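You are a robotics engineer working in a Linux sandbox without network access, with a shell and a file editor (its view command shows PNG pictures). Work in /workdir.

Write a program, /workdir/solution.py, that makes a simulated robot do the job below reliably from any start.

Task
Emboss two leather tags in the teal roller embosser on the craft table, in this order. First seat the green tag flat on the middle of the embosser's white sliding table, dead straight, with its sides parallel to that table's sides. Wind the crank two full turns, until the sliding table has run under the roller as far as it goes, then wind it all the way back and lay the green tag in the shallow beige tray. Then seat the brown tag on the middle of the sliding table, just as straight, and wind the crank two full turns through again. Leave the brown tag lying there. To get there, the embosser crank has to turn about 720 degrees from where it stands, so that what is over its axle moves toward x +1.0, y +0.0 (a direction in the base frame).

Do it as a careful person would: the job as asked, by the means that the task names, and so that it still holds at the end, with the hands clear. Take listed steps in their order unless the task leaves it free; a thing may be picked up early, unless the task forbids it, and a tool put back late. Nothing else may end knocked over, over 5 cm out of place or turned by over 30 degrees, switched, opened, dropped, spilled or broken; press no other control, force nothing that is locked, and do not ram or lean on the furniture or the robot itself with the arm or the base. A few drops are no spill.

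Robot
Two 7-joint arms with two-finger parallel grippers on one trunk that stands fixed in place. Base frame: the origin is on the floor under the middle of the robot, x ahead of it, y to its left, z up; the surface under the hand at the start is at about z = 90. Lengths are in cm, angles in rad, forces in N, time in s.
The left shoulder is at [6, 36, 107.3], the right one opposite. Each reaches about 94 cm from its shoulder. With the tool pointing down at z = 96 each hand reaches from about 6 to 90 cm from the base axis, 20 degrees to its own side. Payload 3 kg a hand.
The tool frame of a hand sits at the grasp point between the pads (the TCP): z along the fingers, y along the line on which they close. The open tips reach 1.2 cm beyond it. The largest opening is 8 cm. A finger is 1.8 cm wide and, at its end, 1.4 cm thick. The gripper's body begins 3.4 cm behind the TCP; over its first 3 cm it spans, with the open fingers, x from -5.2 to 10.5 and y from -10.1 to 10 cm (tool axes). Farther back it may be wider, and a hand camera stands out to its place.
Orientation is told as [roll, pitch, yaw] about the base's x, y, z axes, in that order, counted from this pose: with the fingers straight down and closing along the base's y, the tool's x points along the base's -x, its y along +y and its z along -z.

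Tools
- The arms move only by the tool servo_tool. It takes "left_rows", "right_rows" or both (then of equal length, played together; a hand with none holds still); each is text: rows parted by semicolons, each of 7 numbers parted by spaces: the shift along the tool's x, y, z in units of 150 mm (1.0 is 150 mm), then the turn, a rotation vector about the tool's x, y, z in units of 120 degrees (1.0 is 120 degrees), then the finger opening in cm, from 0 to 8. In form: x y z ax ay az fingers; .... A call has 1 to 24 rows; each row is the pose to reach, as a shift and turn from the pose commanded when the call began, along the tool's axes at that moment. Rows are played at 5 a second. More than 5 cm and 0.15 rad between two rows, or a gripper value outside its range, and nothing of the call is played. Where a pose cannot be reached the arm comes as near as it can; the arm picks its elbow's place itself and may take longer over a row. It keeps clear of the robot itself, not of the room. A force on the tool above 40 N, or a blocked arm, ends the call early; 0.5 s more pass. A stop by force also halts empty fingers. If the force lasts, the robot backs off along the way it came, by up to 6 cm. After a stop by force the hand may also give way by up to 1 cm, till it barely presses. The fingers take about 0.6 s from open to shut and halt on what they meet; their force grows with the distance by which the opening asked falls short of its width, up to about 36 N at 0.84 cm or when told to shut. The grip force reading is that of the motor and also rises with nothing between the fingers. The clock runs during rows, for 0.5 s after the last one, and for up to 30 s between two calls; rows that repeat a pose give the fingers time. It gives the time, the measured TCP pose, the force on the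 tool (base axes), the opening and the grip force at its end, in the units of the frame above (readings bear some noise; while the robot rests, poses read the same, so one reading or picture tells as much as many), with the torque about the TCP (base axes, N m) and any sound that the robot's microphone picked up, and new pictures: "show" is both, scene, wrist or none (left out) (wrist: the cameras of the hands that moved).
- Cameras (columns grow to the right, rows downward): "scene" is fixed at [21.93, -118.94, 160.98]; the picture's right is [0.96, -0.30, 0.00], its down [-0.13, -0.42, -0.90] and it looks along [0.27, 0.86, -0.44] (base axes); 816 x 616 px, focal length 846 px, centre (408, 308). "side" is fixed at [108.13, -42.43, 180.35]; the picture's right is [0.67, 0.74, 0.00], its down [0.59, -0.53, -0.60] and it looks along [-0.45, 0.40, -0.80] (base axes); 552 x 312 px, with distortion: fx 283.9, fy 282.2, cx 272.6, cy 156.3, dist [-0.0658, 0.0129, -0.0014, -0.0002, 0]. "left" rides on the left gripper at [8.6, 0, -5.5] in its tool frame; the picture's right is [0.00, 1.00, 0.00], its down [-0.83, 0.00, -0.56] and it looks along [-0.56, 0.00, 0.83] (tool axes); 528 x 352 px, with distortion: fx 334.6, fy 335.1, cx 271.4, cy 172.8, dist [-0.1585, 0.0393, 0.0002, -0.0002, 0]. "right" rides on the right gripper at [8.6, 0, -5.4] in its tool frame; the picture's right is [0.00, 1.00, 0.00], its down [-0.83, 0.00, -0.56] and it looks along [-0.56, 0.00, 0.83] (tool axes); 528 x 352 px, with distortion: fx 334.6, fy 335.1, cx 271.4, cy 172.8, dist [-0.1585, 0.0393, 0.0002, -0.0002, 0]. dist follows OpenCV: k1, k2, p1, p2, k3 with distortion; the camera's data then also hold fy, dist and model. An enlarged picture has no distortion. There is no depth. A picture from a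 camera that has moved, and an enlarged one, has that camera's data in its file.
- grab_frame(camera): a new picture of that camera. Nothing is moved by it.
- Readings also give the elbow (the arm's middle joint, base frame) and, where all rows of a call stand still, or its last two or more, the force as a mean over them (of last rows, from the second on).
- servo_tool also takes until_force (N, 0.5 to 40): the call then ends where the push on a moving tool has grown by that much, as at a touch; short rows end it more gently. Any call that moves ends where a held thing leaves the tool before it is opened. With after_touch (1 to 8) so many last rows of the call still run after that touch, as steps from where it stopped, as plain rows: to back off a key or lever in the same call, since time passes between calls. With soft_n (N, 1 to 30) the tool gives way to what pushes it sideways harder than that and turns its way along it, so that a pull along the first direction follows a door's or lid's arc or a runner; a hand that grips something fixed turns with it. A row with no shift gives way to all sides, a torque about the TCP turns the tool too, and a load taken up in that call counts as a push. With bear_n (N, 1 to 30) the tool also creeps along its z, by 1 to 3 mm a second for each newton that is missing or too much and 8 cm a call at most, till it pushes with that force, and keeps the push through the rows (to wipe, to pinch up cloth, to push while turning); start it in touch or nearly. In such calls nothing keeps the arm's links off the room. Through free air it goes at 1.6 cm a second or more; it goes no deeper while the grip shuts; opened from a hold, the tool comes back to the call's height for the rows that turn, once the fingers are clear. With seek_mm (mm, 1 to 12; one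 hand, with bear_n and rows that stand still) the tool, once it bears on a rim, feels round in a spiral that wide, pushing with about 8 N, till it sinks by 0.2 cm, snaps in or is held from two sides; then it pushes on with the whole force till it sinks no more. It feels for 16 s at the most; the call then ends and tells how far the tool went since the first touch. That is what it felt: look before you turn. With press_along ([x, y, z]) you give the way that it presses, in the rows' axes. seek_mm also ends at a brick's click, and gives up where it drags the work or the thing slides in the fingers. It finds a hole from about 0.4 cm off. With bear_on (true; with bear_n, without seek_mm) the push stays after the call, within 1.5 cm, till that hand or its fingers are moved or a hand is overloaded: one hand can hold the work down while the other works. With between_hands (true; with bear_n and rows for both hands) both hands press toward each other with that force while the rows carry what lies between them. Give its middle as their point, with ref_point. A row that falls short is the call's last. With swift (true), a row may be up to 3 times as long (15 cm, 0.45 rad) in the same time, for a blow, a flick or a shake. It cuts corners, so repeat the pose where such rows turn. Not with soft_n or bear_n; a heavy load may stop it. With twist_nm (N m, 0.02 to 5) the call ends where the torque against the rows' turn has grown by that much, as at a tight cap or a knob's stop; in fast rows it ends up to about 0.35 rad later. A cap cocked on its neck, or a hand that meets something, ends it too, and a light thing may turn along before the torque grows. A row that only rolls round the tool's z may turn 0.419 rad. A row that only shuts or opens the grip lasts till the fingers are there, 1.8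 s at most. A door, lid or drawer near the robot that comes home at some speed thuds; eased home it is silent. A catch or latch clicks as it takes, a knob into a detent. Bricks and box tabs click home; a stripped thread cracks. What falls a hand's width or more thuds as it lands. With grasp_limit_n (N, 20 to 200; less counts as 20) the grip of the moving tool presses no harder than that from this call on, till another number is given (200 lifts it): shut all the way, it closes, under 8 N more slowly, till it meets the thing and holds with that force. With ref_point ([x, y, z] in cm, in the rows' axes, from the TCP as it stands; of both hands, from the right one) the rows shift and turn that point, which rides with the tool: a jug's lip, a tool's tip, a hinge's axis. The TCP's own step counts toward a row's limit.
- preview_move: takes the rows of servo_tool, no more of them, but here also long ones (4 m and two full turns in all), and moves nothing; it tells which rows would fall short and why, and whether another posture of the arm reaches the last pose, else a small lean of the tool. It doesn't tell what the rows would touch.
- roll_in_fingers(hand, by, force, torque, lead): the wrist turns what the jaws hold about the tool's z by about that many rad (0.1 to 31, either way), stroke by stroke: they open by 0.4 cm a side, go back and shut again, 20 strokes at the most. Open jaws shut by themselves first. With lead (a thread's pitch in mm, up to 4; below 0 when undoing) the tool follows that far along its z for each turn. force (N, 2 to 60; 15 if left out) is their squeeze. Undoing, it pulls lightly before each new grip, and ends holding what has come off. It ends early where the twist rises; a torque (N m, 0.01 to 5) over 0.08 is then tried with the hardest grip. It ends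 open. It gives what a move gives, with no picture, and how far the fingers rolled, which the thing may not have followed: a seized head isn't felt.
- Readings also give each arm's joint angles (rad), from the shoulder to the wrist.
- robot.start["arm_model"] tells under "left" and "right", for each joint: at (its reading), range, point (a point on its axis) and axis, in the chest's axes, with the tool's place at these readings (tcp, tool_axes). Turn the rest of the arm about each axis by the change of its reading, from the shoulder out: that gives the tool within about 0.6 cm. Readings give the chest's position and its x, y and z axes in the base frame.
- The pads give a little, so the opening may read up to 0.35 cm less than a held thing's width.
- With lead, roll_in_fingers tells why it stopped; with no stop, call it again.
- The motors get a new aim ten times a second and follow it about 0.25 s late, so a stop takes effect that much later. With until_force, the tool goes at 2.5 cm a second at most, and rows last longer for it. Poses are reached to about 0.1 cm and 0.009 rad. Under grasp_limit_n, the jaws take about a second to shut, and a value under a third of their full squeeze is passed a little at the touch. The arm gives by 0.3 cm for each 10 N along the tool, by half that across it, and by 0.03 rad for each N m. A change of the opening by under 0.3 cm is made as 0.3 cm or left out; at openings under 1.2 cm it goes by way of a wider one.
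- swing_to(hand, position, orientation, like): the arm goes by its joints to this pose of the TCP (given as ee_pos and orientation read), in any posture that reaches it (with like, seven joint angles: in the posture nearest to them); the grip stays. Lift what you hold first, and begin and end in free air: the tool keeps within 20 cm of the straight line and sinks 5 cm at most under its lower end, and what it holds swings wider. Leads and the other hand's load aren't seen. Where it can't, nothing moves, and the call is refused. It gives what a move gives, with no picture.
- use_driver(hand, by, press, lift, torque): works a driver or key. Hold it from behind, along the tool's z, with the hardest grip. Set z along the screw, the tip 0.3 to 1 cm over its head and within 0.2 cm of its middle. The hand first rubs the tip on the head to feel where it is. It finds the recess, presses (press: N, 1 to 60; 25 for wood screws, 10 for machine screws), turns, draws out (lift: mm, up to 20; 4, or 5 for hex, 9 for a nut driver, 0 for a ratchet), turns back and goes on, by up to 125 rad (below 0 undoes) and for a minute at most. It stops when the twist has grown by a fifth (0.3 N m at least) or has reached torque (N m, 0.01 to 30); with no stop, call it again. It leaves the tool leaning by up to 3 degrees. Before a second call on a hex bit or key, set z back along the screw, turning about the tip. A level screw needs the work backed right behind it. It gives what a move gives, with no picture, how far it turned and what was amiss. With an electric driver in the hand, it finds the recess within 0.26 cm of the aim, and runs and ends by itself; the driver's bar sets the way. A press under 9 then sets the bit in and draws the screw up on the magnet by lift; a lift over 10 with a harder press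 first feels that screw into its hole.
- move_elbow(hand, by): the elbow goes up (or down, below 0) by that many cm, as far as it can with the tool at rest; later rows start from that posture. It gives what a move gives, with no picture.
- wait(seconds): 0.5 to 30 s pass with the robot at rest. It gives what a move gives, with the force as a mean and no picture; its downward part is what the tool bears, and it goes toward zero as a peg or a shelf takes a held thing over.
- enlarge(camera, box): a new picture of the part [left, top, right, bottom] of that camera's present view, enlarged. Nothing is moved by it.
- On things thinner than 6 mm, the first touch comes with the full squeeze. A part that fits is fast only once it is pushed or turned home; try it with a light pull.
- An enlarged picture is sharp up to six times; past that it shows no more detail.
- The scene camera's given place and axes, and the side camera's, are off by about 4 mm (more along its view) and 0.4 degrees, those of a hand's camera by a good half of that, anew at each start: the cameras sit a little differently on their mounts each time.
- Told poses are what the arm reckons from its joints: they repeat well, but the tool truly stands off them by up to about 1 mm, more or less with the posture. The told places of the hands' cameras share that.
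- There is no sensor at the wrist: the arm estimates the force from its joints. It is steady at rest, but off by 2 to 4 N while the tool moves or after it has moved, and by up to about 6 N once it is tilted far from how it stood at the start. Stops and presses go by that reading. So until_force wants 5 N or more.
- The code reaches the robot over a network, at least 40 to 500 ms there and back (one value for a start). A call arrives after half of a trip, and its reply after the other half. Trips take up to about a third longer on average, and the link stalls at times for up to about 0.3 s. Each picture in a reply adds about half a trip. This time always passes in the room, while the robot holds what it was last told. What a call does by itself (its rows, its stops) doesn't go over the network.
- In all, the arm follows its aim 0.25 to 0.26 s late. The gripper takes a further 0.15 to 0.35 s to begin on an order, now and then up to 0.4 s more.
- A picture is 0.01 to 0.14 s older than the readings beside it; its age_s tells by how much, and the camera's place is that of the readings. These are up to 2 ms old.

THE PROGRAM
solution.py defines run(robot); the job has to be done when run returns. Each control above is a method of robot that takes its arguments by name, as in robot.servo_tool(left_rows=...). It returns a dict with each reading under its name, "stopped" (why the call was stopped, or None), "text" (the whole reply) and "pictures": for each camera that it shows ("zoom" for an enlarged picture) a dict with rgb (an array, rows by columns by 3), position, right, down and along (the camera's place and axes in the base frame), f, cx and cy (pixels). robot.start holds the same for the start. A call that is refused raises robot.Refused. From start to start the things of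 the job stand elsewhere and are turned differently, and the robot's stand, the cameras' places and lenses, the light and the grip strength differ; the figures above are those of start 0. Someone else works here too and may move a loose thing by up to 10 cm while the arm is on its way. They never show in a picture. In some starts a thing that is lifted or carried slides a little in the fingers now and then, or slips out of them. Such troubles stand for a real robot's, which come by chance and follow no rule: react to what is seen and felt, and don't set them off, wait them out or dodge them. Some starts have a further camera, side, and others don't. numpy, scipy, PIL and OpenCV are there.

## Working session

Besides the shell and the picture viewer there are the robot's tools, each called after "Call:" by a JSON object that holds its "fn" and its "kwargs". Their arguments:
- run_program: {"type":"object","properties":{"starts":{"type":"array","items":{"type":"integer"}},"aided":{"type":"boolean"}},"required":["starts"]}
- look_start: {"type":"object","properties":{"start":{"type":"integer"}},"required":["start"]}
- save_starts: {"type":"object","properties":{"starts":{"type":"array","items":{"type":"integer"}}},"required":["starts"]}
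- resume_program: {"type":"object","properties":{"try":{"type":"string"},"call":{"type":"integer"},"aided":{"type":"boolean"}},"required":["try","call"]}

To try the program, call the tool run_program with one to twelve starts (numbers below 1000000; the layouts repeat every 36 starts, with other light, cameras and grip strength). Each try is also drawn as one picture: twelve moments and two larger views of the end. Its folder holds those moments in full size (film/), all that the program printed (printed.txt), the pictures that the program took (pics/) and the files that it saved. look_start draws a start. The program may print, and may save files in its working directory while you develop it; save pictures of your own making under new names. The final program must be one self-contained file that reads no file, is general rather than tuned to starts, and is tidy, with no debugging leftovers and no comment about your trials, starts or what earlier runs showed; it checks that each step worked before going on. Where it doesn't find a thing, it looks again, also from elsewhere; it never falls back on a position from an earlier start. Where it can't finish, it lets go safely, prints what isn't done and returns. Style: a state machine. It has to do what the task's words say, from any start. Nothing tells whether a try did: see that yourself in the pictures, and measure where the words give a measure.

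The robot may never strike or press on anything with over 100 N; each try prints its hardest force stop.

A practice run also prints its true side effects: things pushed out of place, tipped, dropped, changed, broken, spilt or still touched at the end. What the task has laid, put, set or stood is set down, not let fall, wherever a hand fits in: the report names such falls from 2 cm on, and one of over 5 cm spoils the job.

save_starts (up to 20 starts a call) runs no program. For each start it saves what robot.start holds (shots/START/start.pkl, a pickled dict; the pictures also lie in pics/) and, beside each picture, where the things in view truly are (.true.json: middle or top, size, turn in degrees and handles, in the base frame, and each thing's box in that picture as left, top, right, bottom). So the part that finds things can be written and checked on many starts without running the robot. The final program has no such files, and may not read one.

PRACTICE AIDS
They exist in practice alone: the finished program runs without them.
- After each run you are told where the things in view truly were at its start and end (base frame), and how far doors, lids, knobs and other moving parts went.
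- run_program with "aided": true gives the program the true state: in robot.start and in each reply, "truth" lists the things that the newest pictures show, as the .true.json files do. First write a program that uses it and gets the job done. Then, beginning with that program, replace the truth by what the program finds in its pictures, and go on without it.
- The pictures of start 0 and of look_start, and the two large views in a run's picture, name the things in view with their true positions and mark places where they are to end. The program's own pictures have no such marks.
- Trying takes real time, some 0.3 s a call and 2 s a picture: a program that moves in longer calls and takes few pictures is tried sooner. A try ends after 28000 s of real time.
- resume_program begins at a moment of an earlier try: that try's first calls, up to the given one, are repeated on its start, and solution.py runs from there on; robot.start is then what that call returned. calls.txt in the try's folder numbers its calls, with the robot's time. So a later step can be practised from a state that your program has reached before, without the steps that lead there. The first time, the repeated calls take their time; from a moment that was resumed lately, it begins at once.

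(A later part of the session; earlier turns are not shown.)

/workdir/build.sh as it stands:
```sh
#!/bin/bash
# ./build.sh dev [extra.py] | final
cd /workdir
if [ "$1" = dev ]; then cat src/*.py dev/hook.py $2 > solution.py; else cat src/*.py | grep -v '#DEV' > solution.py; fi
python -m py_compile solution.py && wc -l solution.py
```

Call:
{"fn": "run_program", "kwargs": {"starts": [201,203,205,208,210,211,213,215,186,182,185,192]}}

```text
start 201: the program ran to its end; ended at 366 s after 113 calls; force stops 0; side effects: none; picture: runs/023_start201/film.png
truly, at the start (base frame, cm): leather tag middle [56.1, 20.6, 90.2], turned -42.0 degrees; embosser table top [58.5, 5.0, 95.0], turned -90.0 degrees; embosser crank middle [70.0, -9.8, 105.3], turned to 0.0 degrees (shut 0.0, open 720.0); finished work tray top [60.0, -25.5, 90.2], turned -22.0 degrees; leather tag middle [54.0, 35.7, 90.2], turned 33.0 degrees; embosser yoke middle [70.0, 5.0, 101.2], slid to -0.0 (shut 0.0, open 0.8); finished work tray middle [60.0, -25.5, 92.0], turned -22.0 degrees; embosser roller middle [70.0, 5.0, 97.8], turned to 0.0 degrees (shut 0.0, open 360.0); embosser table middle [63.3, 5.0, 94.5], slid to 0.0 (shut 0.0, open 16.0); badge press lever middle [64.2, -58.1, 127.0], turned to -0.0 degrees (shut 0.0, open 65.0); badge press ram middle [64.0, -52.0, 105.1], slid to -0.0 (shut 0.0, open 5.0)
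truly, at the end (base frame, cm): leather tag middle [60.2, -26.0, 90.6], turned 90.0 degrees; embosser table top [74.5, 5.0, 95.0], turned -90.0 degrees; embosser crank middle [70.0, -9.8, 105.3], turned to 720.0 degrees (shut 0.0, open 720.0); finished work tray top [60.2, -25.7, 90.2], turned -22.0 degrees; leather tag middle [74.5, 4.9, 95.2], turned 90.0 degrees; badge press lever middle [64.2, -58.1, 127.0], turned to -0.0 degrees (shut 0.0, open 65.0); badge press ram middle [64.0, -52.0, 105.1], slid to -0.0 (shut 0.0, open 5.0)
truly, parts that move: embosser crank turns from 0 (shut) to 720 (open) degrees: 0 at the start, 0 to 720 on the way, 720 at the end; embosser yoke slides from 0 (shut) to 8 (open) mm: -0 at the start, -0 to 0.6 on the way, 0.6 at the end; embosser roller turns from 0 (shut) to 360 (open) degrees: 0 at the start, -2.2 to 220.2 on the way, 218.8 at the end; embosser table slides from 0 (shut) to 160 (open) mm: 0 at the start, 0 to 160 on the way, 160 at the end; badge press lever turns from 0 (shut) to 65 (open) degrees: -0 at the start, -0 to -0 on the way, -0 at the end; badge press ram slides from 0 (shut) to 50 (open) mm: -0 at the start, -0 to -0 on the way, -0 at the end; craft pen drawer slides from 0 (shut) to 368 (open) mm: 0 at the start, 0 to 0 on the way, 0 at the end
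Done: find the embosser, the tray and the tags.
The green tag lies 0.14 cm off the middle and 0.43 degrees off straight.
Done: seat the green tag on the sliding table.
Done: wind the green tag through.
Done: wind the sliding table back.
Done: lay the green tag in the tray.
The brown tag lies 0.06 cm off the middle and 0.35 degrees off straight.
Done: seat the brown tag on the sliding table.
Done: wind the brown tag through.
Done: leave the tray where it stood.
Done: take the hands clear.

start 203: the program ran to its end; ended at 361 s after 107 calls; force stops 0; side effects: none; picture: runs/023_start203/film.png
truly, at the start (base frame, cm): leather tag middle [60.3, 22.0, 90.2], turned 128.0 degrees; embosser table top [53.5, -5.0, 95.0], turned -90.0 degrees; embosser crank middle [65.0, -19.7, 105.3], turned to 0.0 degrees (shut 0.0, open 720.0); finished work tray top [60.6, -37.7, 90.2], turned 15.0 degrees; leather tag middle [49.0, 25.5, 90.2], turned 36.0 degrees; embosser yoke middle [65.0, -5.0, 101.2], slid to -0.0 (shut 0.0, open 0.8); embosser roller middle [65.0, -5.0, 97.8], turned to 0.0 degrees (shut 0.0, open 360.0); embosser table middle [58.3, -5.0, 94.5], slid to 0.0 (shut 0.0, open 16.0); finished work tray middle [60.6, -37.7, 92.0], turned 15.0 degrees
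truly, at the end (base frame, cm): leather tag middle [61.0, -37.7, 90.6], turned 90.0 degrees; embosser table top [69.5, -5.0, 95.0], turned -90.0 degrees; embosser crank middle [65.0, -19.7, 105.3], turned to 720.0 degrees (shut 0.0, open 720.0); finished work tray top [60.7, -37.2, 90.2], turned 3.0 degrees; leather tag middle [69.5, -5.1, 95.2], turned 90.0 degrees; badge press lever middle [59.2, -68.1, 127.0], turned to -0.0 degrees (shut 0.0, open 65.0); badge press ram middle [59.0, -62.0, 105.1], slid to -0.0 (shut 0.0, open 5.0); finished work tray middle [60.7, -37.2, 92.0], turned 3.0 degrees
truly, parts that move: embosser crank turns from 0 (shut) to 720 (open) degrees: 0 at the start, 0 to 720 on the way, 720 at the end; embosser yoke slides from 0 (shut) to 8 (open) mm: -0 at the start, -0 to 0.6 on the way, 0.6 at the end; embosser roller turns from 0 (shut) to 360 (open) degrees: 0 at the start, -2.3 to 218.7 on the way, 218.7 at the end; embosser table slides from 0 (shut) to 160 (open) mm: 0 at the start, 0 to 160 on the way, 160 at the end; badge press lever turns from 0 (shut) to 65 (open) degrees: -0 at the start, -0 to -0 on the way, -0 at the end; badge press ram slides from 0 (shut) to 50 (open) mm: -0 at the start, -0 to -0 on the way, -0 at the end; craft pen drawer slides from 0 (shut) to 368 (open) mm: 0 at the start, 0 to 0 on the way, 0 at the end
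Done: find the embosser, the tray and the tags.
The green tag lies 0.06 cm off the middle and 0.09 degrees off straight.
Done: seat the green tag on the sliding table.
Done: wind the green tag through.
Done: wind the sliding table back.
Done: lay the green tag in the tray.
The brown tag lies 0.13 cm off the middle and 0.02 degrees off straight.
Done: seat the brown tag on the sliding table.
Done: wind the brown tag through.
Setback in return_tray: the tray cannot be slid
Done: leave the tray where it stood.
Done: take the hands clear.

start 205: the program ran to its end; ended at 416 s after 114 calls; force stops 0; side effects: none; picture: runs/023_start205/film.png
truly, at the start (base frame, cm): leather tag middle [63.9, 22.1, 90.2], turned 91.0 degrees; embosser table top [58.5, 0.0, 95.0], turned -90.0 degrees; embosser crank middle [70.0, -14.8, 105.3], turned to 0.0 degrees (shut 0.0, open 720.0); finished work tray top [71.3, -29.3, 90.2], turned 18.0 degrees; leather tag middle [51.1, 28.9, 90.2], turned -165.0 degrees; embosser yoke middle [70.0, 0.0, 101.2], slid to -0.0 (shut 0.0, open 0.8); embosser table middle [63.3, 0.0, 94.5], slid to 0.0 (shut 0.0, open 16.0); embosser roller middle [70.0, 0.0, 97.8], turned to 0.0 degrees (shut 0.0, open 360.0); finished work tray middle [71.3, -29.3, 92.0], turned 18.0 degrees; badge press ram middle [64.0, -57.0, 105.1], slid to -0.0 (shut 0.0, open 5.0); badge press lever middle [64.2, -63.1, 127.0], turned to -0.0 degrees (shut 0.0, open 65.0)
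truly, at the end (base frame, cm): leather tag middle [71.8, -29.4, 90.6], turned 101.0 degrees; embosser table top [74.5, 0.0, 95.0], turned -90.0 degrees; embosser crank middle [70.0, -14.8, 105.3], turned to 720.0 degrees (shut 0.0, open 720.0); finished work tray top [71.6, -29.1, 90.2], turned 18.0 degrees; leather tag middle [74.4, 0.0, 95.2], turned -90.0 degrees; badge press lever middle [64.2, -63.1, 127.0], turned to -0.0 degrees (shut 0.0, open 65.0); badge press ram middle [64.0, -57.0, 105.1], slid to -0.0 (shut 0.0, open 5.0)
truly, parts that move: embosser crank turns from 0 (shut) to 720 (open) degrees: 0 at the start, 0 to 720 on the way, 720 at the end; embosser yoke slides from 0 (shut) to 8 (open) mm: -0 at the start, -0 to 0.6 on the way, 0.6 at the end; embosser table slides from 0 (shut) to 160 (open) mm: 0 at the start, 0 to 160 on the way, 160 at the end; embosser roller turns from 0 (shut) to 360 (open) degrees: 0 at the start, -2.1 to 221.4 on the way, 218.1 at the end; badge press ram slides from 0 (shut) to 50 (open) mm: -0 at the start, -0 to -0 on the way, -0 at the end; badge press lever turns from 0 (shut) to 65 (open) degrees: -0 at the start, -0 to -0 on the way, -0 at the end; craft pen drawer slides from 0 (shut) to 368 (open) mm: 0 at the start, 0 to 0 on the way, 0 at the end
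Done: find the embosser, the tray and the tags.
The green tag lies 0.07 cm off the middle and 0.02 degrees off straight.
Done: seat the green tag on the sliding table.
Done: wind the green tag through.
Done: wind the sliding table back.
Done: lay the green tag in the tray.
The brown tag lies 0.04 cm off the middle and 0.02 degrees off straight.
Done: seat the brown tag on the sliding table.
Done: wind the brown tag through.
Done: leave the tray where it stood.
Done: take the hands clear.

start 208: the program ran to its end; ended at 400 s after 123 calls; force stops 0; side effects: none; picture: runs/023_start208/film.png
truly, at the start (base frame, cm): leather tag middle [66.1, 32.1, 90.2], turned 129.0 degrees; embosser table top [53.5, 5.0, 95.0], turned -90.0 degrees; embosser crank middle [65.0, -9.7, 105.3], turned to 0.0 degrees (shut 0.0, open 720.0); finished work tray top [77.1, -20.1, 90.2], turned -116.0 degrees; leather tag middle [46.4, 38.6, 90.2], turned -15.0 degrees; embosser yoke middle [65.0, 5.0, 101.2], slid to -0.0 (shut 0.0, open 0.8); badge press lever middle [59.2, -58.1, 127.0], turned to -0.0 degrees (shut 0.0, open 65.0); embosser roller middle [65.0, 5.0, 97.8], turned to 0.0 degrees (shut 0.0, open 360.0); embosser table middle [58.3, 5.0, 94.5], slid to 0.0 (shut 0.0, open 16.0); badge press ram middle [59.0, -52.0, 105.1], slid to -0.0 (shut 0.0, open 5.0); finished work tray middle [77.1, -20.1, 92.0], turned -116.0 degrees
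truly, at the end (base frame, cm): leather tag middle [76.9, -22.3, 90.6], turned 90.0 degrees; embosser table top [69.5, 5.0, 95.0], turned -90.0 degrees; embosser crank middle [65.0, -9.7, 105.3], turned to 720.0 degrees (shut 0.0, open 720.0); finished work tray top [77.2, -22.4, 90.2], turned -117.0 degrees; leather tag middle [69.4, 5.1, 95.2], turned -90.0 degrees; badge press lever middle [59.2, -58.1, 127.0], turned to -0.0 degrees (shut 0.0, open 65.0); badge press ram middle [59.0, -52.0, 105.1], slid to -0.0 (shut 0.0, open 5.0)
truly, parts that move: embosser crank turns from 0 (shut) to 720 (open) degrees: 0 at the start, 0 to 720 on the way, 720 at the end; embosser yoke slides from 0 (shut) to 8 (open) mm: -0 at the start, -0 to 0.6 on the way, 0.6 at the end; badge press lever turns from 0 (shut) to 65 (open) degrees: -0 at the start, -0 to -0 on the way, -0 at the end; embosser roller turns from 0 (shut) to 360 (open) degrees: 0 at the start, -2.1 to 217.7 on the way, 217.7 at the end; embosser table slides from 0 (shut) to 160 (open) mm: 0 at the start, 0 to 160 on the way, 160 at the end; badge press ram slides from 0 (shut) to 50 (open) mm: -0 at the start, -0 to -0 on the way, -0 at the end; craft pen drawer slides from 0 (shut) to 368 (open) mm: 0 at the start, 0 to 0 on the way, 0 at the end
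Done: find the embosser, the tray and the tags.
The green tag lies 0.11 cm off the middle and 0.18 degrees off straight.
Done: seat the green tag on the sliding table.
Done: wind the green tag through.
Done: wind the sliding table back.
Done: lay the green tag in the tray.
The brown tag lies 0.06 cm off the middle and 0.02 degrees off straight.
Done: seat the brown tag on the sliding table.
Done: wind the brown tag through.
Done: leave the tray where it stood.
Done: take the hands clear.

start 210: the program ran to its end; ended at 417 s after 118 calls; force stops 0; side effects: none; picture: runs/023_start210/film.png
truly, at the start (base frame, cm): leather tag middle [75.2, 25.6, 90.2], turned -156.0 degrees; embosser table top [58.5, 5.0, 95.0], turned -90.0 degrees; embosser crank middle [70.0, -9.8, 105.3], turned to 0.0 degrees (shut 0.0, open 720.0); finished work tray top [59.1, -23.2, 90.2], turned -157.0 degrees; leather tag middle [46.3, 31.2, 90.2], turned 146.0 degrees; finished work tray middle [59.1, -23.2, 92.0], turned -157.0 degrees; embosser yoke middle [70.0, 5.0, 101.2], slid to -0.0 (shut 0.0, open 0.8); embosser roller middle [70.0, 5.0, 97.8], turned to 0.0 degrees (shut 0.0, open 360.0); embosser table middle [63.3, 5.0, 94.5], slid to 0.0 (shut 0.0, open 16.0); badge press ram middle [64.0, -52.0, 105.1], slid to -0.0 (shut 0.0, open 5.0); badge press lever middle [64.2, -58.1, 127.0], turned to -0.0 degrees (shut 0.0, open 65.0)
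truly, at the end (base frame, cm): leather tag middle [59.0, -23.2, 90.6], turned -64.0 degrees; embosser table top [74.5, 5.0, 95.0], turned -90.0 degrees; embosser crank middle [70.0, -9.8, 105.3], turned to 720.0 degrees (shut 0.0, open 720.0); finished work tray top [59.1, -22.8, 90.2], turned -157.0 degrees; leather tag middle [74.4, 4.9, 95.2], turned 90.0 degrees; badge press lever middle [64.2, -58.1, 127.0], turned to -0.0 degrees (shut 0.0, open 65.0); badge press ram middle [64.0, -52.0, 105.1], slid to -0.0 (shut 0.0, open 5.0)
truly, parts that move: embosser crank turns from 0 (shut) to 720 (open) degrees: 0 at the start, 0 to 720 on the way, 720 at the end; embosser yoke slides from 0 (shut) to 8 (open) mm: -0 at the start, -0 to 0.6 on the way, 0.6 at the end; embosser roller turns from 0 (shut) to 360 (open) degrees: 0 at the start, -2.4 to 216.9 on the way, 216.7 at the end; embosser table slides from 0 (shut) to 160 (open) mm: 0 at the start, 0 to 160 on the way, 160 at the end; badge press ram slides from 0 (shut) to 50 (open) mm: -0 at the start, -0 to -0 on the way, -0 at the end; badge press lever turns from 0 (shut) to 65 (open) degrees: -0 at the start, -0 to -0 on the way, -0 at the end; craft pen drawer slides from 0 (shut) to 368 (open) mm: 0 at the start, 0 to 0 on the way, 0 at the end
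Done: find the embosser, the tray and the tags.
The green tag lies 0.10 cm off the middle and 0.11 degrees off straight.
Done: seat the green tag on the sliding table.
Done: wind the green tag through.
Done: wind the sliding table back.
Done: lay the green tag in the tray.
The brown tag lies 0.05 cm off the middle and 0.12 degrees off straight.
Done: seat the brown tag on the sliding table.
Done: wind the brown tag through.
Done: leave the tray where it stood.
Done: take the hands clear.

start 211: the program ran to its end; ended at 374 s after 116 calls; force stops 0; side effects: none; picture: runs/023_start211/film.png
truly, at the start (base frame, cm): leather tag middle [65.8, 22.8, 90.2], turned -149.0 degrees; embosser table top [53.5, 0.0, 95.0], turned -90.0 degrees; embosser crank middle [65.0, -14.7, 105.3], turned to 0.0 degrees (shut 0.0, open 720.0); finished work tray top [58.2, -29.0, 90.2], turned 126.0 degrees; leather tag middle [40.5, 37.7, 90.2], turned -87.0 degrees; embosser yoke middle [65.0, 0.0, 101.2], slid to -0.0 (shut 0.0, open 0.8); finished work tray middle [58.2, -29.0, 92.0], turned 126.0 degrees; embosser roller middle [65.0, 0.0, 97.8], turned to 0.0 degrees (shut 0.0, open 360.0); badge press ram middle [59.0, -57.0, 105.1], slid to -0.0 (shut 0.0, open 5.0); badge press lever middle [59.2, -63.1, 127.0], turned to -0.0 degrees (shut 0.0, open 65.0); embosser table middle [58.3, 0.0, 94.5], slid to 0.0 (shut 0.0, open 16.0)
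truly, at the end (base frame, cm): leather tag middle [58.3, -28.6, 90.6], turned -115.0 degrees; embosser table top [69.5, 0.0, 95.0], turned -90.0 degrees; embosser crank middle [65.0, -14.7, 105.3], turned to 720.0 degrees (shut 0.0, open 720.0); finished work tray top [58.3, -28.3, 90.2], turned 126.0 degrees; leather tag middle [69.3, 0.0, 95.2], turned -90.0 degrees; badge press lever middle [59.2, -63.1, 127.0], turned to -0.0 degrees (shut 0.0, open 65.0); badge press ram middle [59.0, -57.0, 105.1], slid to -0.0 (shut 0.0, open 5.0); finished work tray middle [58.3, -28.3, 92.0], turned 126.0 degrees
truly, parts that move: embosser crank turns from 0 (shut) to 720 (open) degrees: 0 at the start, 0 to 720 on the way, 720 at the end; embosser yoke slides from 0 (shut) to 8 (open) mm: -0 at the start, -0 to 0.6 on the way, 0.6 at the end; embosser roller turns from 0 (shut) to 360 (open) degrees: 0 at the start, -2.5 to 216.1 on the way, 215.5 at the end; badge press ram slides from 0 (shut) to 50 (open) mm: -0 at the start, -0 to -0 on the way, -0 at the end; badge press lever turns from 0 (shut) to 65 (open) degrees: -0 at the start, -0 to -0 on the way, -0 at the end; embosser table slides from 0 (shut) to 160 (open) mm: 0 at the start, 0 to 160 on the way, 160 at the end; craft pen drawer slides from 0 (shut) to 368 (open) mm: 0 at the start, 0 to 0 on the way, 0 at the end
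Done: find the embosser, the tray and the tags.
The green tag lies 0.16 cm off the middle and 0.52 degrees off straight.
Done: seat the green tag on the sliding table.
Done: wind the green tag through.
Done: wind the sliding table back.
Done: lay the green tag in the tray.
The brown tag lies 0.08 cm off the middle and 0.15 degrees off straight.
Done: seat the brown tag on the sliding table.
Done: wind the brown tag through.
Done: leave the tray where it stood.
Done: take the hands clear.

start 213: the program ran to its end; ended at 380 s after 116 calls; force stops 0; side effects: none; picture: runs/023_start213/film.png
truly, at the start (base frame, cm): leather tag middle [53.9, 21.7, 90.2], turned 33.0 degrees; embosser table top [53.5, 5.0, 95.0], turned -90.0 degrees; embosser crank middle [65.0, -9.8, 105.3], turned to 0.0 degrees (shut 0.0, open 720.0); finished work tray top [58.4, -24.9, 90.2], turned 141.0 degrees; leather tag middle [41.0, 31.7, 90.2], turned 108.0 degrees; badge press lever middle [59.2, -58.1, 127.0], turned to -0.0 degrees (shut 0.0, open 65.0); badge press ram middle [59.0, -52.0, 105.1], slid to -0.0 (shut 0.0, open 5.0); embosser yoke middle [65.0, 5.0, 101.2], slid to -0.0 (shut 0.0, open 0.8); embosser roller middle [65.0, 5.0, 97.8], turned to 0.0 degrees (shut 0.0, open 360.0); finished work tray middle [58.4, -24.9, 92.0], turned 141.0 degrees; embosser table middle [58.3, 5.0, 94.5], slid to 0.0 (shut 0.0, open 16.0)
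truly, at the end (base frame, cm): leather tag middle [58.9, -25.6, 90.6], turned 77.0 degrees; embosser table top [69.5, 5.0, 95.0], turned -90.0 degrees; embosser crank middle [65.0, -9.8, 105.3], turned to 720.0 degrees (shut 0.0, open 720.0); finished work tray top [59.1, -25.2, 90.2], turned 153.0 degrees; leather tag middle [69.3, 5.0, 95.2], turned 90.0 degrees; badge press lever middle [59.2, -58.1, 127.0], turned to -0.0 degrees (shut 0.0, open 65.0); badge press ram middle [59.0, -52.0, 105.1], slid to -0.0 (shut 0.0, open 5.0)
truly, parts that move: embosser crank turns from 0 (shut) to 720 (open) degrees: 0 at the start, 0 to 720 on the way, 720 at the end; badge press lever turns from 0 (shut) to 65 (open) degrees: -0 at the start, -0 to -0 on the way, -0 at the end; badge press ram slides from 0 (shut) to 50 (open) mm: -0 at the start, -0 to -0 on the way, -0 at the end; embosser yoke slides from 0 (shut) to 8 (open) mm: -0 at the start, -0 to 0.6 on the way, 0.6 at the end; embosser roller turns from 0 (shut) to 360 (open) degrees: 0 at the start, -2.4 to 218.2 on the way, 214.8 at the end; embosser table slides from 0 (shut) to 160 (open) mm: 0 at the start, 0 to 160 on the way, 160 at the end; craft pen drawer slides from 0 (shut) to 368 (open) mm: 0 at the start, 0 to 0 on the way, 0 at the end
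Done: find the embosser, the tray and the tags.
The green tag lies 0.15 cm off the middle and 0.64 degrees off straight.
Done: seat the green tag on the sliding table.
Done: wind the green tag through.
Done: wind the sliding table back.
Done: lay the green tag in the tray.
The brown tag lies 0.06 cm off the middle and 0.06 degrees off straight.
Done: seat the brown tag on the sliding table.
Done: wind the brown tag through.
Done: leave the tray where it stood.
Done: take the hands clear.

start 215: the program ran to its end; ended at 388 s after 119 calls; force stops 0; side effects: none; picture: runs/023_start215/film.png
truly, at the start (base frame, cm): leather tag middle [76.3, 34.0, 90.2], turned -50.0 degrees; embosser table top [58.5, 5.0, 95.0], turned -90.0 degrees; embosser crank middle [70.0, -9.8, 105.3], turned to 0.0 degrees (shut 0.0, open 720.0); finished work tray top [70.8, -24.2, 90.2], turned 151.0 degrees; leather tag middle [51.0, 37.0, 90.2], turned -172.0 degrees; badge press lever middle [64.2, -58.1, 127.0], turned to -0.0 degrees (shut 0.0, open 65.0); embosser yoke middle [70.0, 5.0, 101.2], slid to -0.0 (shut 0.0, open 0.8); finished work tray middle [70.8, -24.2, 92.0], turned 151.0 degrees; badge press ram middle [64.0, -52.0, 105.1], slid to -0.0 (shut 0.0, open 5.0); embosser roller middle [70.0, 5.0, 97.8], turned to 0.0 degrees (shut 0.0, open 360.0); embosser table middle [63.3, 5.0, 94.5], slid to 0.0 (shut 0.0, open 16.0)
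truly, at the end (base frame, cm): leather tag middle [71.0, -23.2, 90.6], turned -114.0 degrees; embosser table top [74.5, 5.0, 95.0], turned -90.0 degrees; embosser crank middle [70.0, -9.8, 105.3], turned to 720.0 degrees (shut 0.0, open 720.0); finished work tray top [71.0, -23.1, 90.2], turned 152.0 degrees; leather tag middle [74.4, 5.0, 95.2], turned -90.0 degrees; badge press lever middle [64.2, -58.1, 127.0], turned to -0.0 degrees (shut 0.0, open 65.0); badge press ram middle [64.0, -52.0, 105.1], slid to -0.0 (shut 0.0, open 5.0)
truly, parts that move: embosser crank turns from 0 (shut) to 720 (open) degrees: 0 at the start, 0 to 720 on the way, 720 at the end; badge press lever turns from 0 (shut) to 65 (open) degrees: -0 at the start, -0 to -0 on the way, -0 at the end; embosser yoke slides from 0 (shut) to 8 (open) mm: -0 at the start, -0 to 0.6 on the way, 0.6 at the end; badge press ram slides from 0 (shut) to 50 (open) mm: -0 at the start, -0 to -0 on the way, -0 at the end; embosser roller turns from 0 (shut) to 360 (open) degrees: 0 at the start, -2.3 to 221 on the way, 218.2 at the end; embosser table slides from 0 (shut) to 160 (open) mm: 0 at the start, 0 to 160 on the way, 160 at the end; craft pen drawer slides from 0 (shut) to 368 (open) mm: 0 at the start, 0 to 0 on the way, 0 at the end
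Done: find the embosser, the tray and the tags.
The green tag lies 0.10 cm off the middle and 0.20 degrees off straight.
Done: seat the green tag on the sliding table.
Done: wind the green tag through.
Done: wind the sliding table back.
Done: lay the green tag in the tray.
The brown tag lies 0.06 cm off the middle and 0.17 degrees off straight.
Done: seat the brown tag on the sliding table.
Done: wind the brown tag through.
Done: leave the tray where it stood.
Done: take the hands clear.

start 186: the program ran to its end; ended at 453 s after 135 calls; force stops 0; side effects: none; picture: runs/023_start186/film.png
truly, at the start (base frame, cm): leather tag middle [53.0, 24.3, 90.2], turned 162.0 degrees; embosser table top [53.5, 5.0, 95.0], turned -90.0 degrees; embosser crank middle [65.0, -9.8, 105.3], turned to 0.0 degrees (shut 0.0, open 720.0); finished work tray top [59.9, -20.5, 90.2], turned 64.0 degrees; leather tag middle [46.6, 36.7, 90.2], turned -45.0 degrees; embosser yoke middle [65.0, 5.0, 101.2], slid to -0.0 (shut 0.0, open 0.8); embosser roller middle [65.0, 5.0, 97.8], turned to 0.0 degrees (shut 0.0, open 360.0); embosser table middle [58.3, 5.0, 94.5], slid to 0.0 (shut 0.0, open 16.0); finished work tray middle [59.9, -20.5, 92.0], turned 64.0 degrees; badge press lever middle [59.2, -58.1, 127.0], turned to -0.0 degrees (shut 0.0, open 65.0)
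truly, at the end (base frame, cm): leather tag middle [59.4, -21.8, 90.6], turned -15.0 degrees; embosser table top [69.5, 5.0, 95.0], turned -90.0 degrees; embosser crank middle [65.0, -9.8, 105.3], turned to 720.0 degrees (shut 0.0, open 720.0); finished work tray top [59.4, -21.4, 90.2], turned 65.0 degrees; leather tag middle [69.4, 5.0, 95.2], turned -90.0 degrees; badge press lever middle [59.2, -58.1, 127.0], turned to -0.0 degrees (shut 0.0, open 65.0); badge press ram middle [59.0, -52.0, 105.1], slid to -0.0 (shut 0.0, open 5.0)
truly, parts that move: embosser crank turns from 0 (shut) to 720 (open) degrees: 0 at the start, 0 to 720 on the way, 720 at the end; embosser yoke slides from 0 (shut) to 8 (open) mm: -0 at the start, -0 to 0.6 on the way, 0.6 at the end; embosser roller turns from 0 (shut) to 360 (open) degrees: 0 at the start, -2.3 to 218.7 on the way, 216.9 at the end; embosser table slides from 0 (shut) to 160 (open) mm: 0 at the start, 0 to 160 on the way, 160 at the end; badge press lever turns from 0 (shut) to 65 (open) degrees: -0 at the start, -0 to -0 on the way, -0 at the end; badge press ram slides from 0 (shut) to 50 (open) mm: -0 at the start, -0 to -0 on the way, -0 at the end; craft pen drawer slides from 0 (shut) to 368 (open) mm: 0 at the start, 0 to 0 on the way, 0 at the end
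Done: find the embosser, the tray and the tags.
The green tag lies 0.04 cm off the middle and 0.07 degrees off straight.
Done: seat the green tag on the sliding table.
Done: wind the green tag through.
Done: wind the sliding table back.
Done: lay the green tag in the tray.
The brown tag lies 0.02 cm off the middle and 0.08 degrees off straight.
Done: seat the brown tag on the sliding table.
Done: wind the brown tag through.
Done: leave the tray where it stood.
Done: take the hands clear.

start 182: the program ran to its end; ended at 440 s after 130 calls; force stops 0; side effects: none; picture: runs/023_start182/film.png
truly, at the start (base frame, cm): leather tag middle [76.0, -36.8, 90.2], turned -179.0 degrees; embosser table top [48.4, -34.3, 95.0], turned -135.0 degrees; embosser crank middle [46.2, -52.8, 105.3], turned to 0.0 degrees (shut 0.0, open 720.0); finished work tray top [38.6, -66.0, 90.2], turned -8.0 degrees; leather tag middle [54.8, -10.4, 90.2], turned -132.0 degrees; embosser yoke middle [56.6, -42.4, 101.2], slid to -0.0 (shut 0.0, open 0.8); embosser roller middle [56.6, -42.4, 97.8], turned to 0.0 degrees (shut 0.0, open 360.0); embosser table middle [51.8, -37.7, 94.5], slid to 0.0 (shut 0.0, open 16.0); finished work tray middle [38.6, -66.0, 92.0], turned -8.0 degrees
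truly, at the end (base frame, cm): leather tag middle [38.7, -66.3, 90.6], turned -98.0 degrees; embosser table top [59.8, -45.6, 95.0], turned -135.0 degrees; embosser crank middle [46.2, -52.8, 105.3], turned to 720.0 degrees (shut 0.0, open 720.0); finished work tray top [38.6, -65.8, 90.2], turned -8.0 degrees; leather tag middle [59.6, -45.5, 95.2], turned -135.0 degrees; embosser yoke middle [56.6, -42.4, 101.3], slid to 0.06 (shut 0.0, open 0.8); embosser roller middle [56.6, -42.4, 97.9], turned to 215.3 degrees (shut 0.0, open 360.0); embosser table middle [63.1, -49.0, 94.5], slid to 16.0 (shut 0.0, open 16.0); finished work tray middle [38.6, -65.8, 92.0], turned -8.0 degrees
truly, parts that move: embosser crank turns from 0 (shut) to 720 (open) degrees: 0 at the start, 0 to 720 on the way, 720 at the end; embosser yoke slides from 0 (shut) to 8 (open) mm: -0 at the start, -0 to 0.6 on the way, 0.6 at the end; embosser roller turns from 0 (shut) to 360 (open) degrees: 0 at the start, -2.4 to 216.3 on the way, 215.3 at the end; embosser table slides from 0 (shut) to 160 (open) mm: 0 at the start, 0 to 160 on the way, 160 at the end; badge press lever turns from 0 (shut) to 65 (open) degrees: -0 at the start, -0 to -0 on the way, -0 at the end; badge press ram slides from 0 (shut) to 50 (open) mm: -0 at the start, -0 to -0 on the way, -0 at the end; craft pen drawer slides from 0 (shut) to 368 (open) mm: 0 at the start, 0 to 0 on the way, 0 at the end
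Done: find the embosser, the tray and the tags.
The green tag lies 0.11 cm off the middle and 0.23 degrees off straight.
Done: seat the green tag on the sliding table.
Done: wind the green tag through.
Setback in wind: something holds the crank back
Done: wind the sliding table back.
Done: lay the green tag in the tray.
The brown tag lies 0.08 cm off the middle and 0.07 degrees off straight.
Done: seat the brown tag on the sliding table.
Done: wind the brown tag through.
Done: leave the tray where it stood.
Done: take the hands clear.

start 185: the program ran to its end; ended at 415 s after 119 calls; force stops 0; side effects: none; picture: runs/023_start185/film.png
truly, at the start (base frame, cm): leather tag middle [69.9, -42.1, 90.2], turned -38.0 degrees; embosser table top [41.4, -41.4, 95.0], turned -135.0 degrees; embosser crank middle [39.1, -59.9, 105.3], turned to 0.0 degrees (shut 0.0, open 720.0); finished work tray top [38.6, -74.0, 90.2], turned -3.0 degrees; leather tag middle [59.5, -10.3, 90.2], turned -98.0 degrees; embosser yoke middle [49.5, -49.5, 101.2], slid to -0.0 (shut 0.0, open 0.8); embosser roller middle [49.5, -49.5, 97.8], turned to 0.0 degrees (shut 0.0, open 360.0); embosser table middle [44.7, -44.7, 94.5], slid to 0.0 (shut 0.0, open 16.0); finished work tray middle [38.6, -74.0, 92.0], turned -3.0 degrees
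truly, at the end (base frame, cm): leather tag middle [40.1, -76.7, 90.6], turned -137.0 degrees; embosser table top [52.7, -52.7, 95.0], turned -135.0 degrees; embosser crank middle [39.1, -59.9, 105.3], turned to 720.0 degrees (shut 0.0, open 720.0); finished work tray top [40.1, -76.1, 90.2], turned -4.0 degrees; leather tag middle [52.7, -52.5, 95.2], turned -135.0 degrees; embosser yoke middle [49.5, -49.5, 101.3], slid to 0.06 (shut 0.0, open 0.8); embosser roller middle [49.5, -49.5, 97.9], turned to 216.6 degrees (shut 0.0, open 360.0); embosser table middle [56.1, -56.0, 94.5], slid to 16.0 (shut 0.0, open 16.0)
truly, parts that move: embosser crank turns from 0 (shut) to 720 (open) degrees: 0 at the start, 0 to 720 on the way, 720 at the end; embosser yoke slides from 0 (shut) to 8 (open) mm: -0 at the start, -0 to 0.6 on the way, 0.6 at the end; embosser roller turns from 0 (shut) to 360 (open) degrees: 0 at the start, -2.4 to 218.5 on the way, 216.6 at the end; embosser table slides from 0 (shut) to 160 (open) mm: 0 at the start, 0 to 160 on the way, 160 at the end; badge press lever turns from 0 (shut) to 65 (open) degrees: -0 at the start, -0 to -0 on the way, -0 at the end; badge press ram slides from 0 (shut) to 50 (open) mm: -0 at the start, -0 to -0 on the way, -0 at the end; craft pen drawer slides from 0 (shut) to 368 (open) mm: 0 at the start, 0 to 0 on the way, 0 at the end
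Done: find the embosser, the tray and the tags.
The green tag lies 0.07 cm off the middle and 0.13 degrees off straight.
Done: seat the green tag on the sliding table.
Done: wind the green tag through.
Done: wind the sliding table back.
Done: lay the green tag in the tray.
The brown tag lies 0.08 cm off the middle and 0.27 degrees off straight.
Done: seat the brown tag on the sliding table.
Done: wind the brown tag through.
Done: leave the tray where it stood.
Done: take the hands clear.

start 192: the program ran to its end; ended at 481 s after 158 calls; force stops 0; side effects: none; picture: runs/023_start192/film.png
truly, at the start (base frame, cm): leather tag middle [86.1, -1.1, 90.2], turned 14.0 degrees; embosser table top [62.6, -20.2, 95.0], turned -135.0 degrees; embosser crank middle [60.3, -38.7, 105.3], turned to 0.0 degrees (shut 0.0, open 720.0); finished work tray top [64.2, -57.8, 90.2], turned -5.0 degrees; leather tag middle [78.2, 9.9, 90.2], turned -81.0 degrees; badge press lever middle [22.0, -68.8, 127.0], turned to -0.0 degrees (shut 0.0, open 65.0); badge press ram middle [26.2, -64.3, 105.1], slid to -0.0 (shut 0.0, open 5.0); embosser table middle [65.9, -23.5, 94.5], slid to 0.0 (shut 0.0, open 16.0); embosser yoke middle [70.7, -28.3, 101.2], slid to -0.0 (shut 0.0, open 0.8); embosser roller middle [70.7, -28.3, 97.8], turned to 0.0 degrees (shut 0.0, open 360.0)
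truly, at the end (base frame, cm): leather tag middle [63.9, -57.0, 90.6], turned 45.0 degrees; embosser table top [73.9, -31.5, 95.0], turned -135.0 degrees; embosser crank middle [60.3, -38.7, 105.3], turned to 720.0 degrees (shut 0.0, open 720.0); finished work tray top [64.0, -57.4, 90.2], turned -4.0 degrees; leather tag middle [73.8, -31.3, 95.2], turned -135.0 degrees; badge press lever middle [22.0, -68.8, 127.0], turned to -0.0 degrees (shut 0.0, open 65.0); badge press ram middle [26.2, -64.3, 105.1], slid to -0.0 (shut 0.0, open 5.0); embosser yoke middle [70.7, -28.3, 101.3], slid to 0.06 (shut 0.0, open 0.8); finished work tray middle [64.0, -57.4, 92.0], turned -4.0 degrees; embosser roller middle [70.7, -28.3, 97.9], turned to 216.0 degrees (shut 0.0, open 360.0)
truly, parts that move: embosser crank turns from 0 (shut) to 720 (open) degrees: 0 at the start, 0 to 720 on the way, 720 at the end; badge press lever turns from 0 (shut) to 65 (open) degrees: -0 at the start, -0 to -0 on the way, -0 at the end; badge press ram slides from 0 (shut) to 50 (open) mm: -0 at the start, -0 to -0 on the way, -0 at the end; embosser table slides from 0 (shut) to 160 (open) mm: 0 at the start, 0 to 160 on the way, 160 at the end; embosser yoke slides from 0 (shut) to 8 (open) mm: -0 at the start, -0 to 0.6 on the way, 0.6 at the end; embosser roller turns from 0 (shut) to 360 (open) degrees: 0 at the start, -2.3 to 217.1 on the way, 216 at the end; craft pen drawer slides from 0 (shut) to 368 (open) mm: 0 at the start, 0 to 0 on the way, 0 at the end
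Done: find the embosser, the tray and the tags.
The green tag lies 0.16 cm off the middle and 0.77 degrees off straight.
The green tag lies 0.15 cm off the middle and 0.83 degrees off straight.
Done: seat the green tag on the sliding table.
Done: wind the green tag through.
Done: wind the sliding table back.
Done: lay the green tag in the tray.
The tag is not in the fingers.
The tag is not in the fingers.
The brown tag lies 0.05 cm off the middle and 0.41 degrees off straight.
Done: seat the brown tag on the sliding table.
Done: wind the brown tag through.
Done: leave the tray where it stood.
Done: take the hands clear.
```

```bash
cd /workdir; ls runs/023_start182 runs/023_start182/pics | head -60; cut -c1-220 runs/023_start182/calls.txt | sed -n 45,95p
```

```text
runs/023_start182:
calls.txt
film
film.png
pics
printed.txt
solution.py

runs/023_start182/pics:
000_left.json
000_left.png
000_right.json
000_right.png
000_scene.json
000_scene.png
000_side.json
000_side.png
004_right.json
004_right.png
007_right.json
007_right.png
010_right.json
010_right.png
023_right.json
023_right.png
027_right.json
027_right.png
037_right.json
037_right.png
045_right.json
045_right.png
048_right.json
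048_right.png
060_right.json
060_right.png
074_right.json
074_right.png
085_right.json
085_right.png
093_right.json
093_right.png
098_right.json
098_right.png
100_right.json
100_right.png
102_right.json
102_right.png
116_right.json
116_right.png
119_right.json
119_right.png
121_right.json
121_right.png
128_right.json
128_right.png
134_right.json
134_right.png
136_right.json
136_right.png
149_right.json
45 150.0 s servo_tool
46 152.0 s servo_tool
47 160.7 s servo_tool
48 169.4 s servo_tool
49 178.1 s servo_tool
50 186.8 s servo_tool
51 190.7 s servo_tool
52 192.0 s servo_tool
53 192.1 s grab_frame
54 201.2 s servo_tool
55 209.9 s servo_tool
56 218.6 s servo_tool
57 222.5 s servo_tool
58 224.4 s servo_tool
59 227.4 s servo_tool
60 230.8 s servo_tool
61 231.0 s grab_frame
62 235.1 s servo_tool
63 238.6 s servo_tool
64 240.4 s servo_tool
65 246.4 s servo_tool
66 250.0 s servo_tool
67 251.6 s servo_tool
68 251.7 s grab_frame
69 254.5 s servo_tool
70 257.5 s servo_tool
71 261.3 s servo_tool
72 261.4 s grab_frame
73 266.6 s servo_tool
74 266.7 s grab_frame
75 270.2 s servo_tool
76 270.4 s grab_frame
77 272.2 s servo_tool
78 275.0 s servo_tool
79 276.9 s servo_tool
80 278.5 s servo_tool
81 288.9 s servo_tool
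82 292.7 s servo_tool
83 295.4 s servo_tool
84 297.8 s servo_tool
85 299.5 s servo_tool
86 302.1 s servo_tool
87 305.9 s servo_tool
88 306.1 s grab_frame
89 312.8 s servo_tool
90 312.9 s grab_frame
91 315.9 s servo_tool
92 316.1 s grab_frame
93 317.6 s servo_tool
94 320.4 s servo_tool
95 322.5 s servo_tool
```

View /workdir/runs/023_start182/film.png

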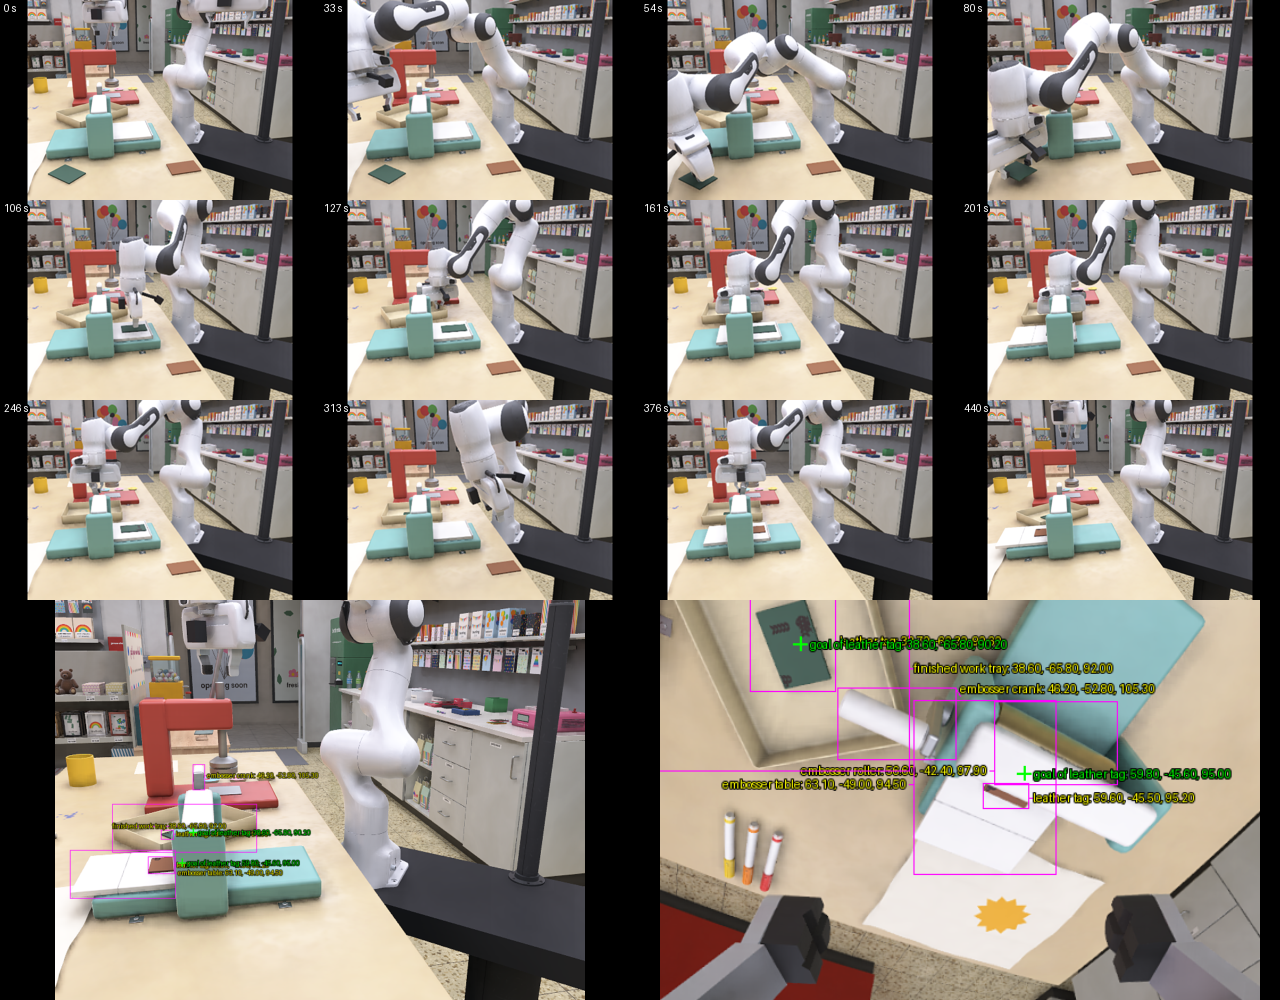

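```bash
cd /workdir; cat dev/hook.py; cat dev/tr.sh; ./build.sh dev
```

```text
# ---- dev hook
import pickle as _pk, time as _tm, traceback as _tb
import builtins as _bi
_TR=open('trace.txt','w')
def print(*a,**k):
    k.pop('flush',None); _bi.print(*a,file=_TR,flush=True,**k); t=' '.join(map(str,a)).strip()
    if any(w in t for w in('!!','Setback','Not done','END ',)): _bi.print(t[:230])
np.set_printoptions(suppress=True,linewidth=200)
_LOG={'views':[],'calls':[]}; _ST={'state':'','truth':{}}
class _Spy:
    def __init__(s,r): s._r=r; s.start=r.start; s.Refused=r.Refused; s.t=0; s.n=0
    def __getattr__(s,k):
        f=getattr(s._r,k)
        def g(**kw):
            r=f(**kw); s.n+=1; s.t=r.get('time_s',s.t)
            if k=='servo_tool':
                h='left' if 'left_rows' in kw else 'right'
                pose=np.r_[r[h+'_ee_pos'],r[h+'_orientation']]; e=arm_shape(SIDES[h],pose)[2]
                _LOG['calls'].append(dict(n=s.n,state=_ST['state'],h=h,pose=pose,F=r[h+'_force'],gap=r[h+'_finger_gap'],stop=r['stopped'],q=r[h+'_joint angles'],elbow=r[h+'_elbow'],de=np.linalg.norm(e-r[h+'_elbow']),t=s.t,text=r['text'] if r['stopped'] else ''))
                if r['stopped'] and 'as much as was asked' not in r['stopped']: print('\n  !!STOP',s.n,r['stopped'][:150],pose.round(2),r[h+'_force'])
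            if k=='grab_frame': _ST['truth']=r.get('truth')
            return r
        return g
_oview=Hand.view
_orv=Bench.room_views
def _view(self,picture=None):
    given=picture is not None
    if picture is None: picture=self.robot.grab_frame(camera=self.name)["pictures"][self.name]
    _LOG['views'].append(dict(state=_ST['state'],n=self.robot.n,hand=self.name,pic=picture,pose=self.pose,gap=self.gap,off=self.camera_offset.copy(),tint=self.tint,truth=_ST['truth']))
    return _oview(self,picture)
Hand.view=_view
Hand.force=property(lambda self:np.array(self.reading[self.name+'_force']))
def _fr(f): return None if f is None else [round(float(x),2) for x in (*f.origin,np.degrees(f.yaw))]
def _wrap(name):
    f=getattr(Job,name)
    def g(self):
        _ST['state']=name; r=self.bench.robot
        print('\n[%s c%d t%.0f]'%(name,r.n,r.t),end='',flush=True)
        out=f(self); b=self.bench
        if name in('survey','check_seat','check_tray','return_tray','find_tag'): print('\n    E',_fr(b.embosser),'press',_fr(b.press),'tray',_fr(b.tray),{k:_fr(v) for k,v in b.tags.items()},end='')
        return out
    setattr(Job,name,g)
for _n in 'survey look_around find_tag seek_tag pick_tag lost_tag carry_tag lay_tag check_seat check_tray drag_tag clear_tray return_tray take_crank wind check_wind fetch_tray make_room recover give_up withdraw'.split(): _wrap(_n)
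def run(robot):
    s=_Spy(robot)
    try: Job(s).run()
    finally:
        print('\nEND calls',s.n,'t',s.t,'max elbow dev %.1f'%max([c['de'] for c in _LOG['calls']] or [0]),'cpu %.0f'%_tm.process_time())
        _pk.dump(_LOG,open('log.pkl','wb'))
#!/bin/bash
# compact trace
grep -v '^    E ' /workdir/runs/$1/trace.txt | grep -v '^$' | sed 's/\. / /g; s/  */ /g; s/\[ /[/g; s/ t[0-9]*\]/]/; s/\.\]/]/g; s/ tray score [0-9.]*//g; s/The tag is not in the fingers.//' | tr '\n' ' ' | sed 's/\[find_tag/\n[find/g; s/_tag//g; s/\[clear_tray/\n[clear/g' | cut -c1-${2:-330}; echo
1743 solution.py
```

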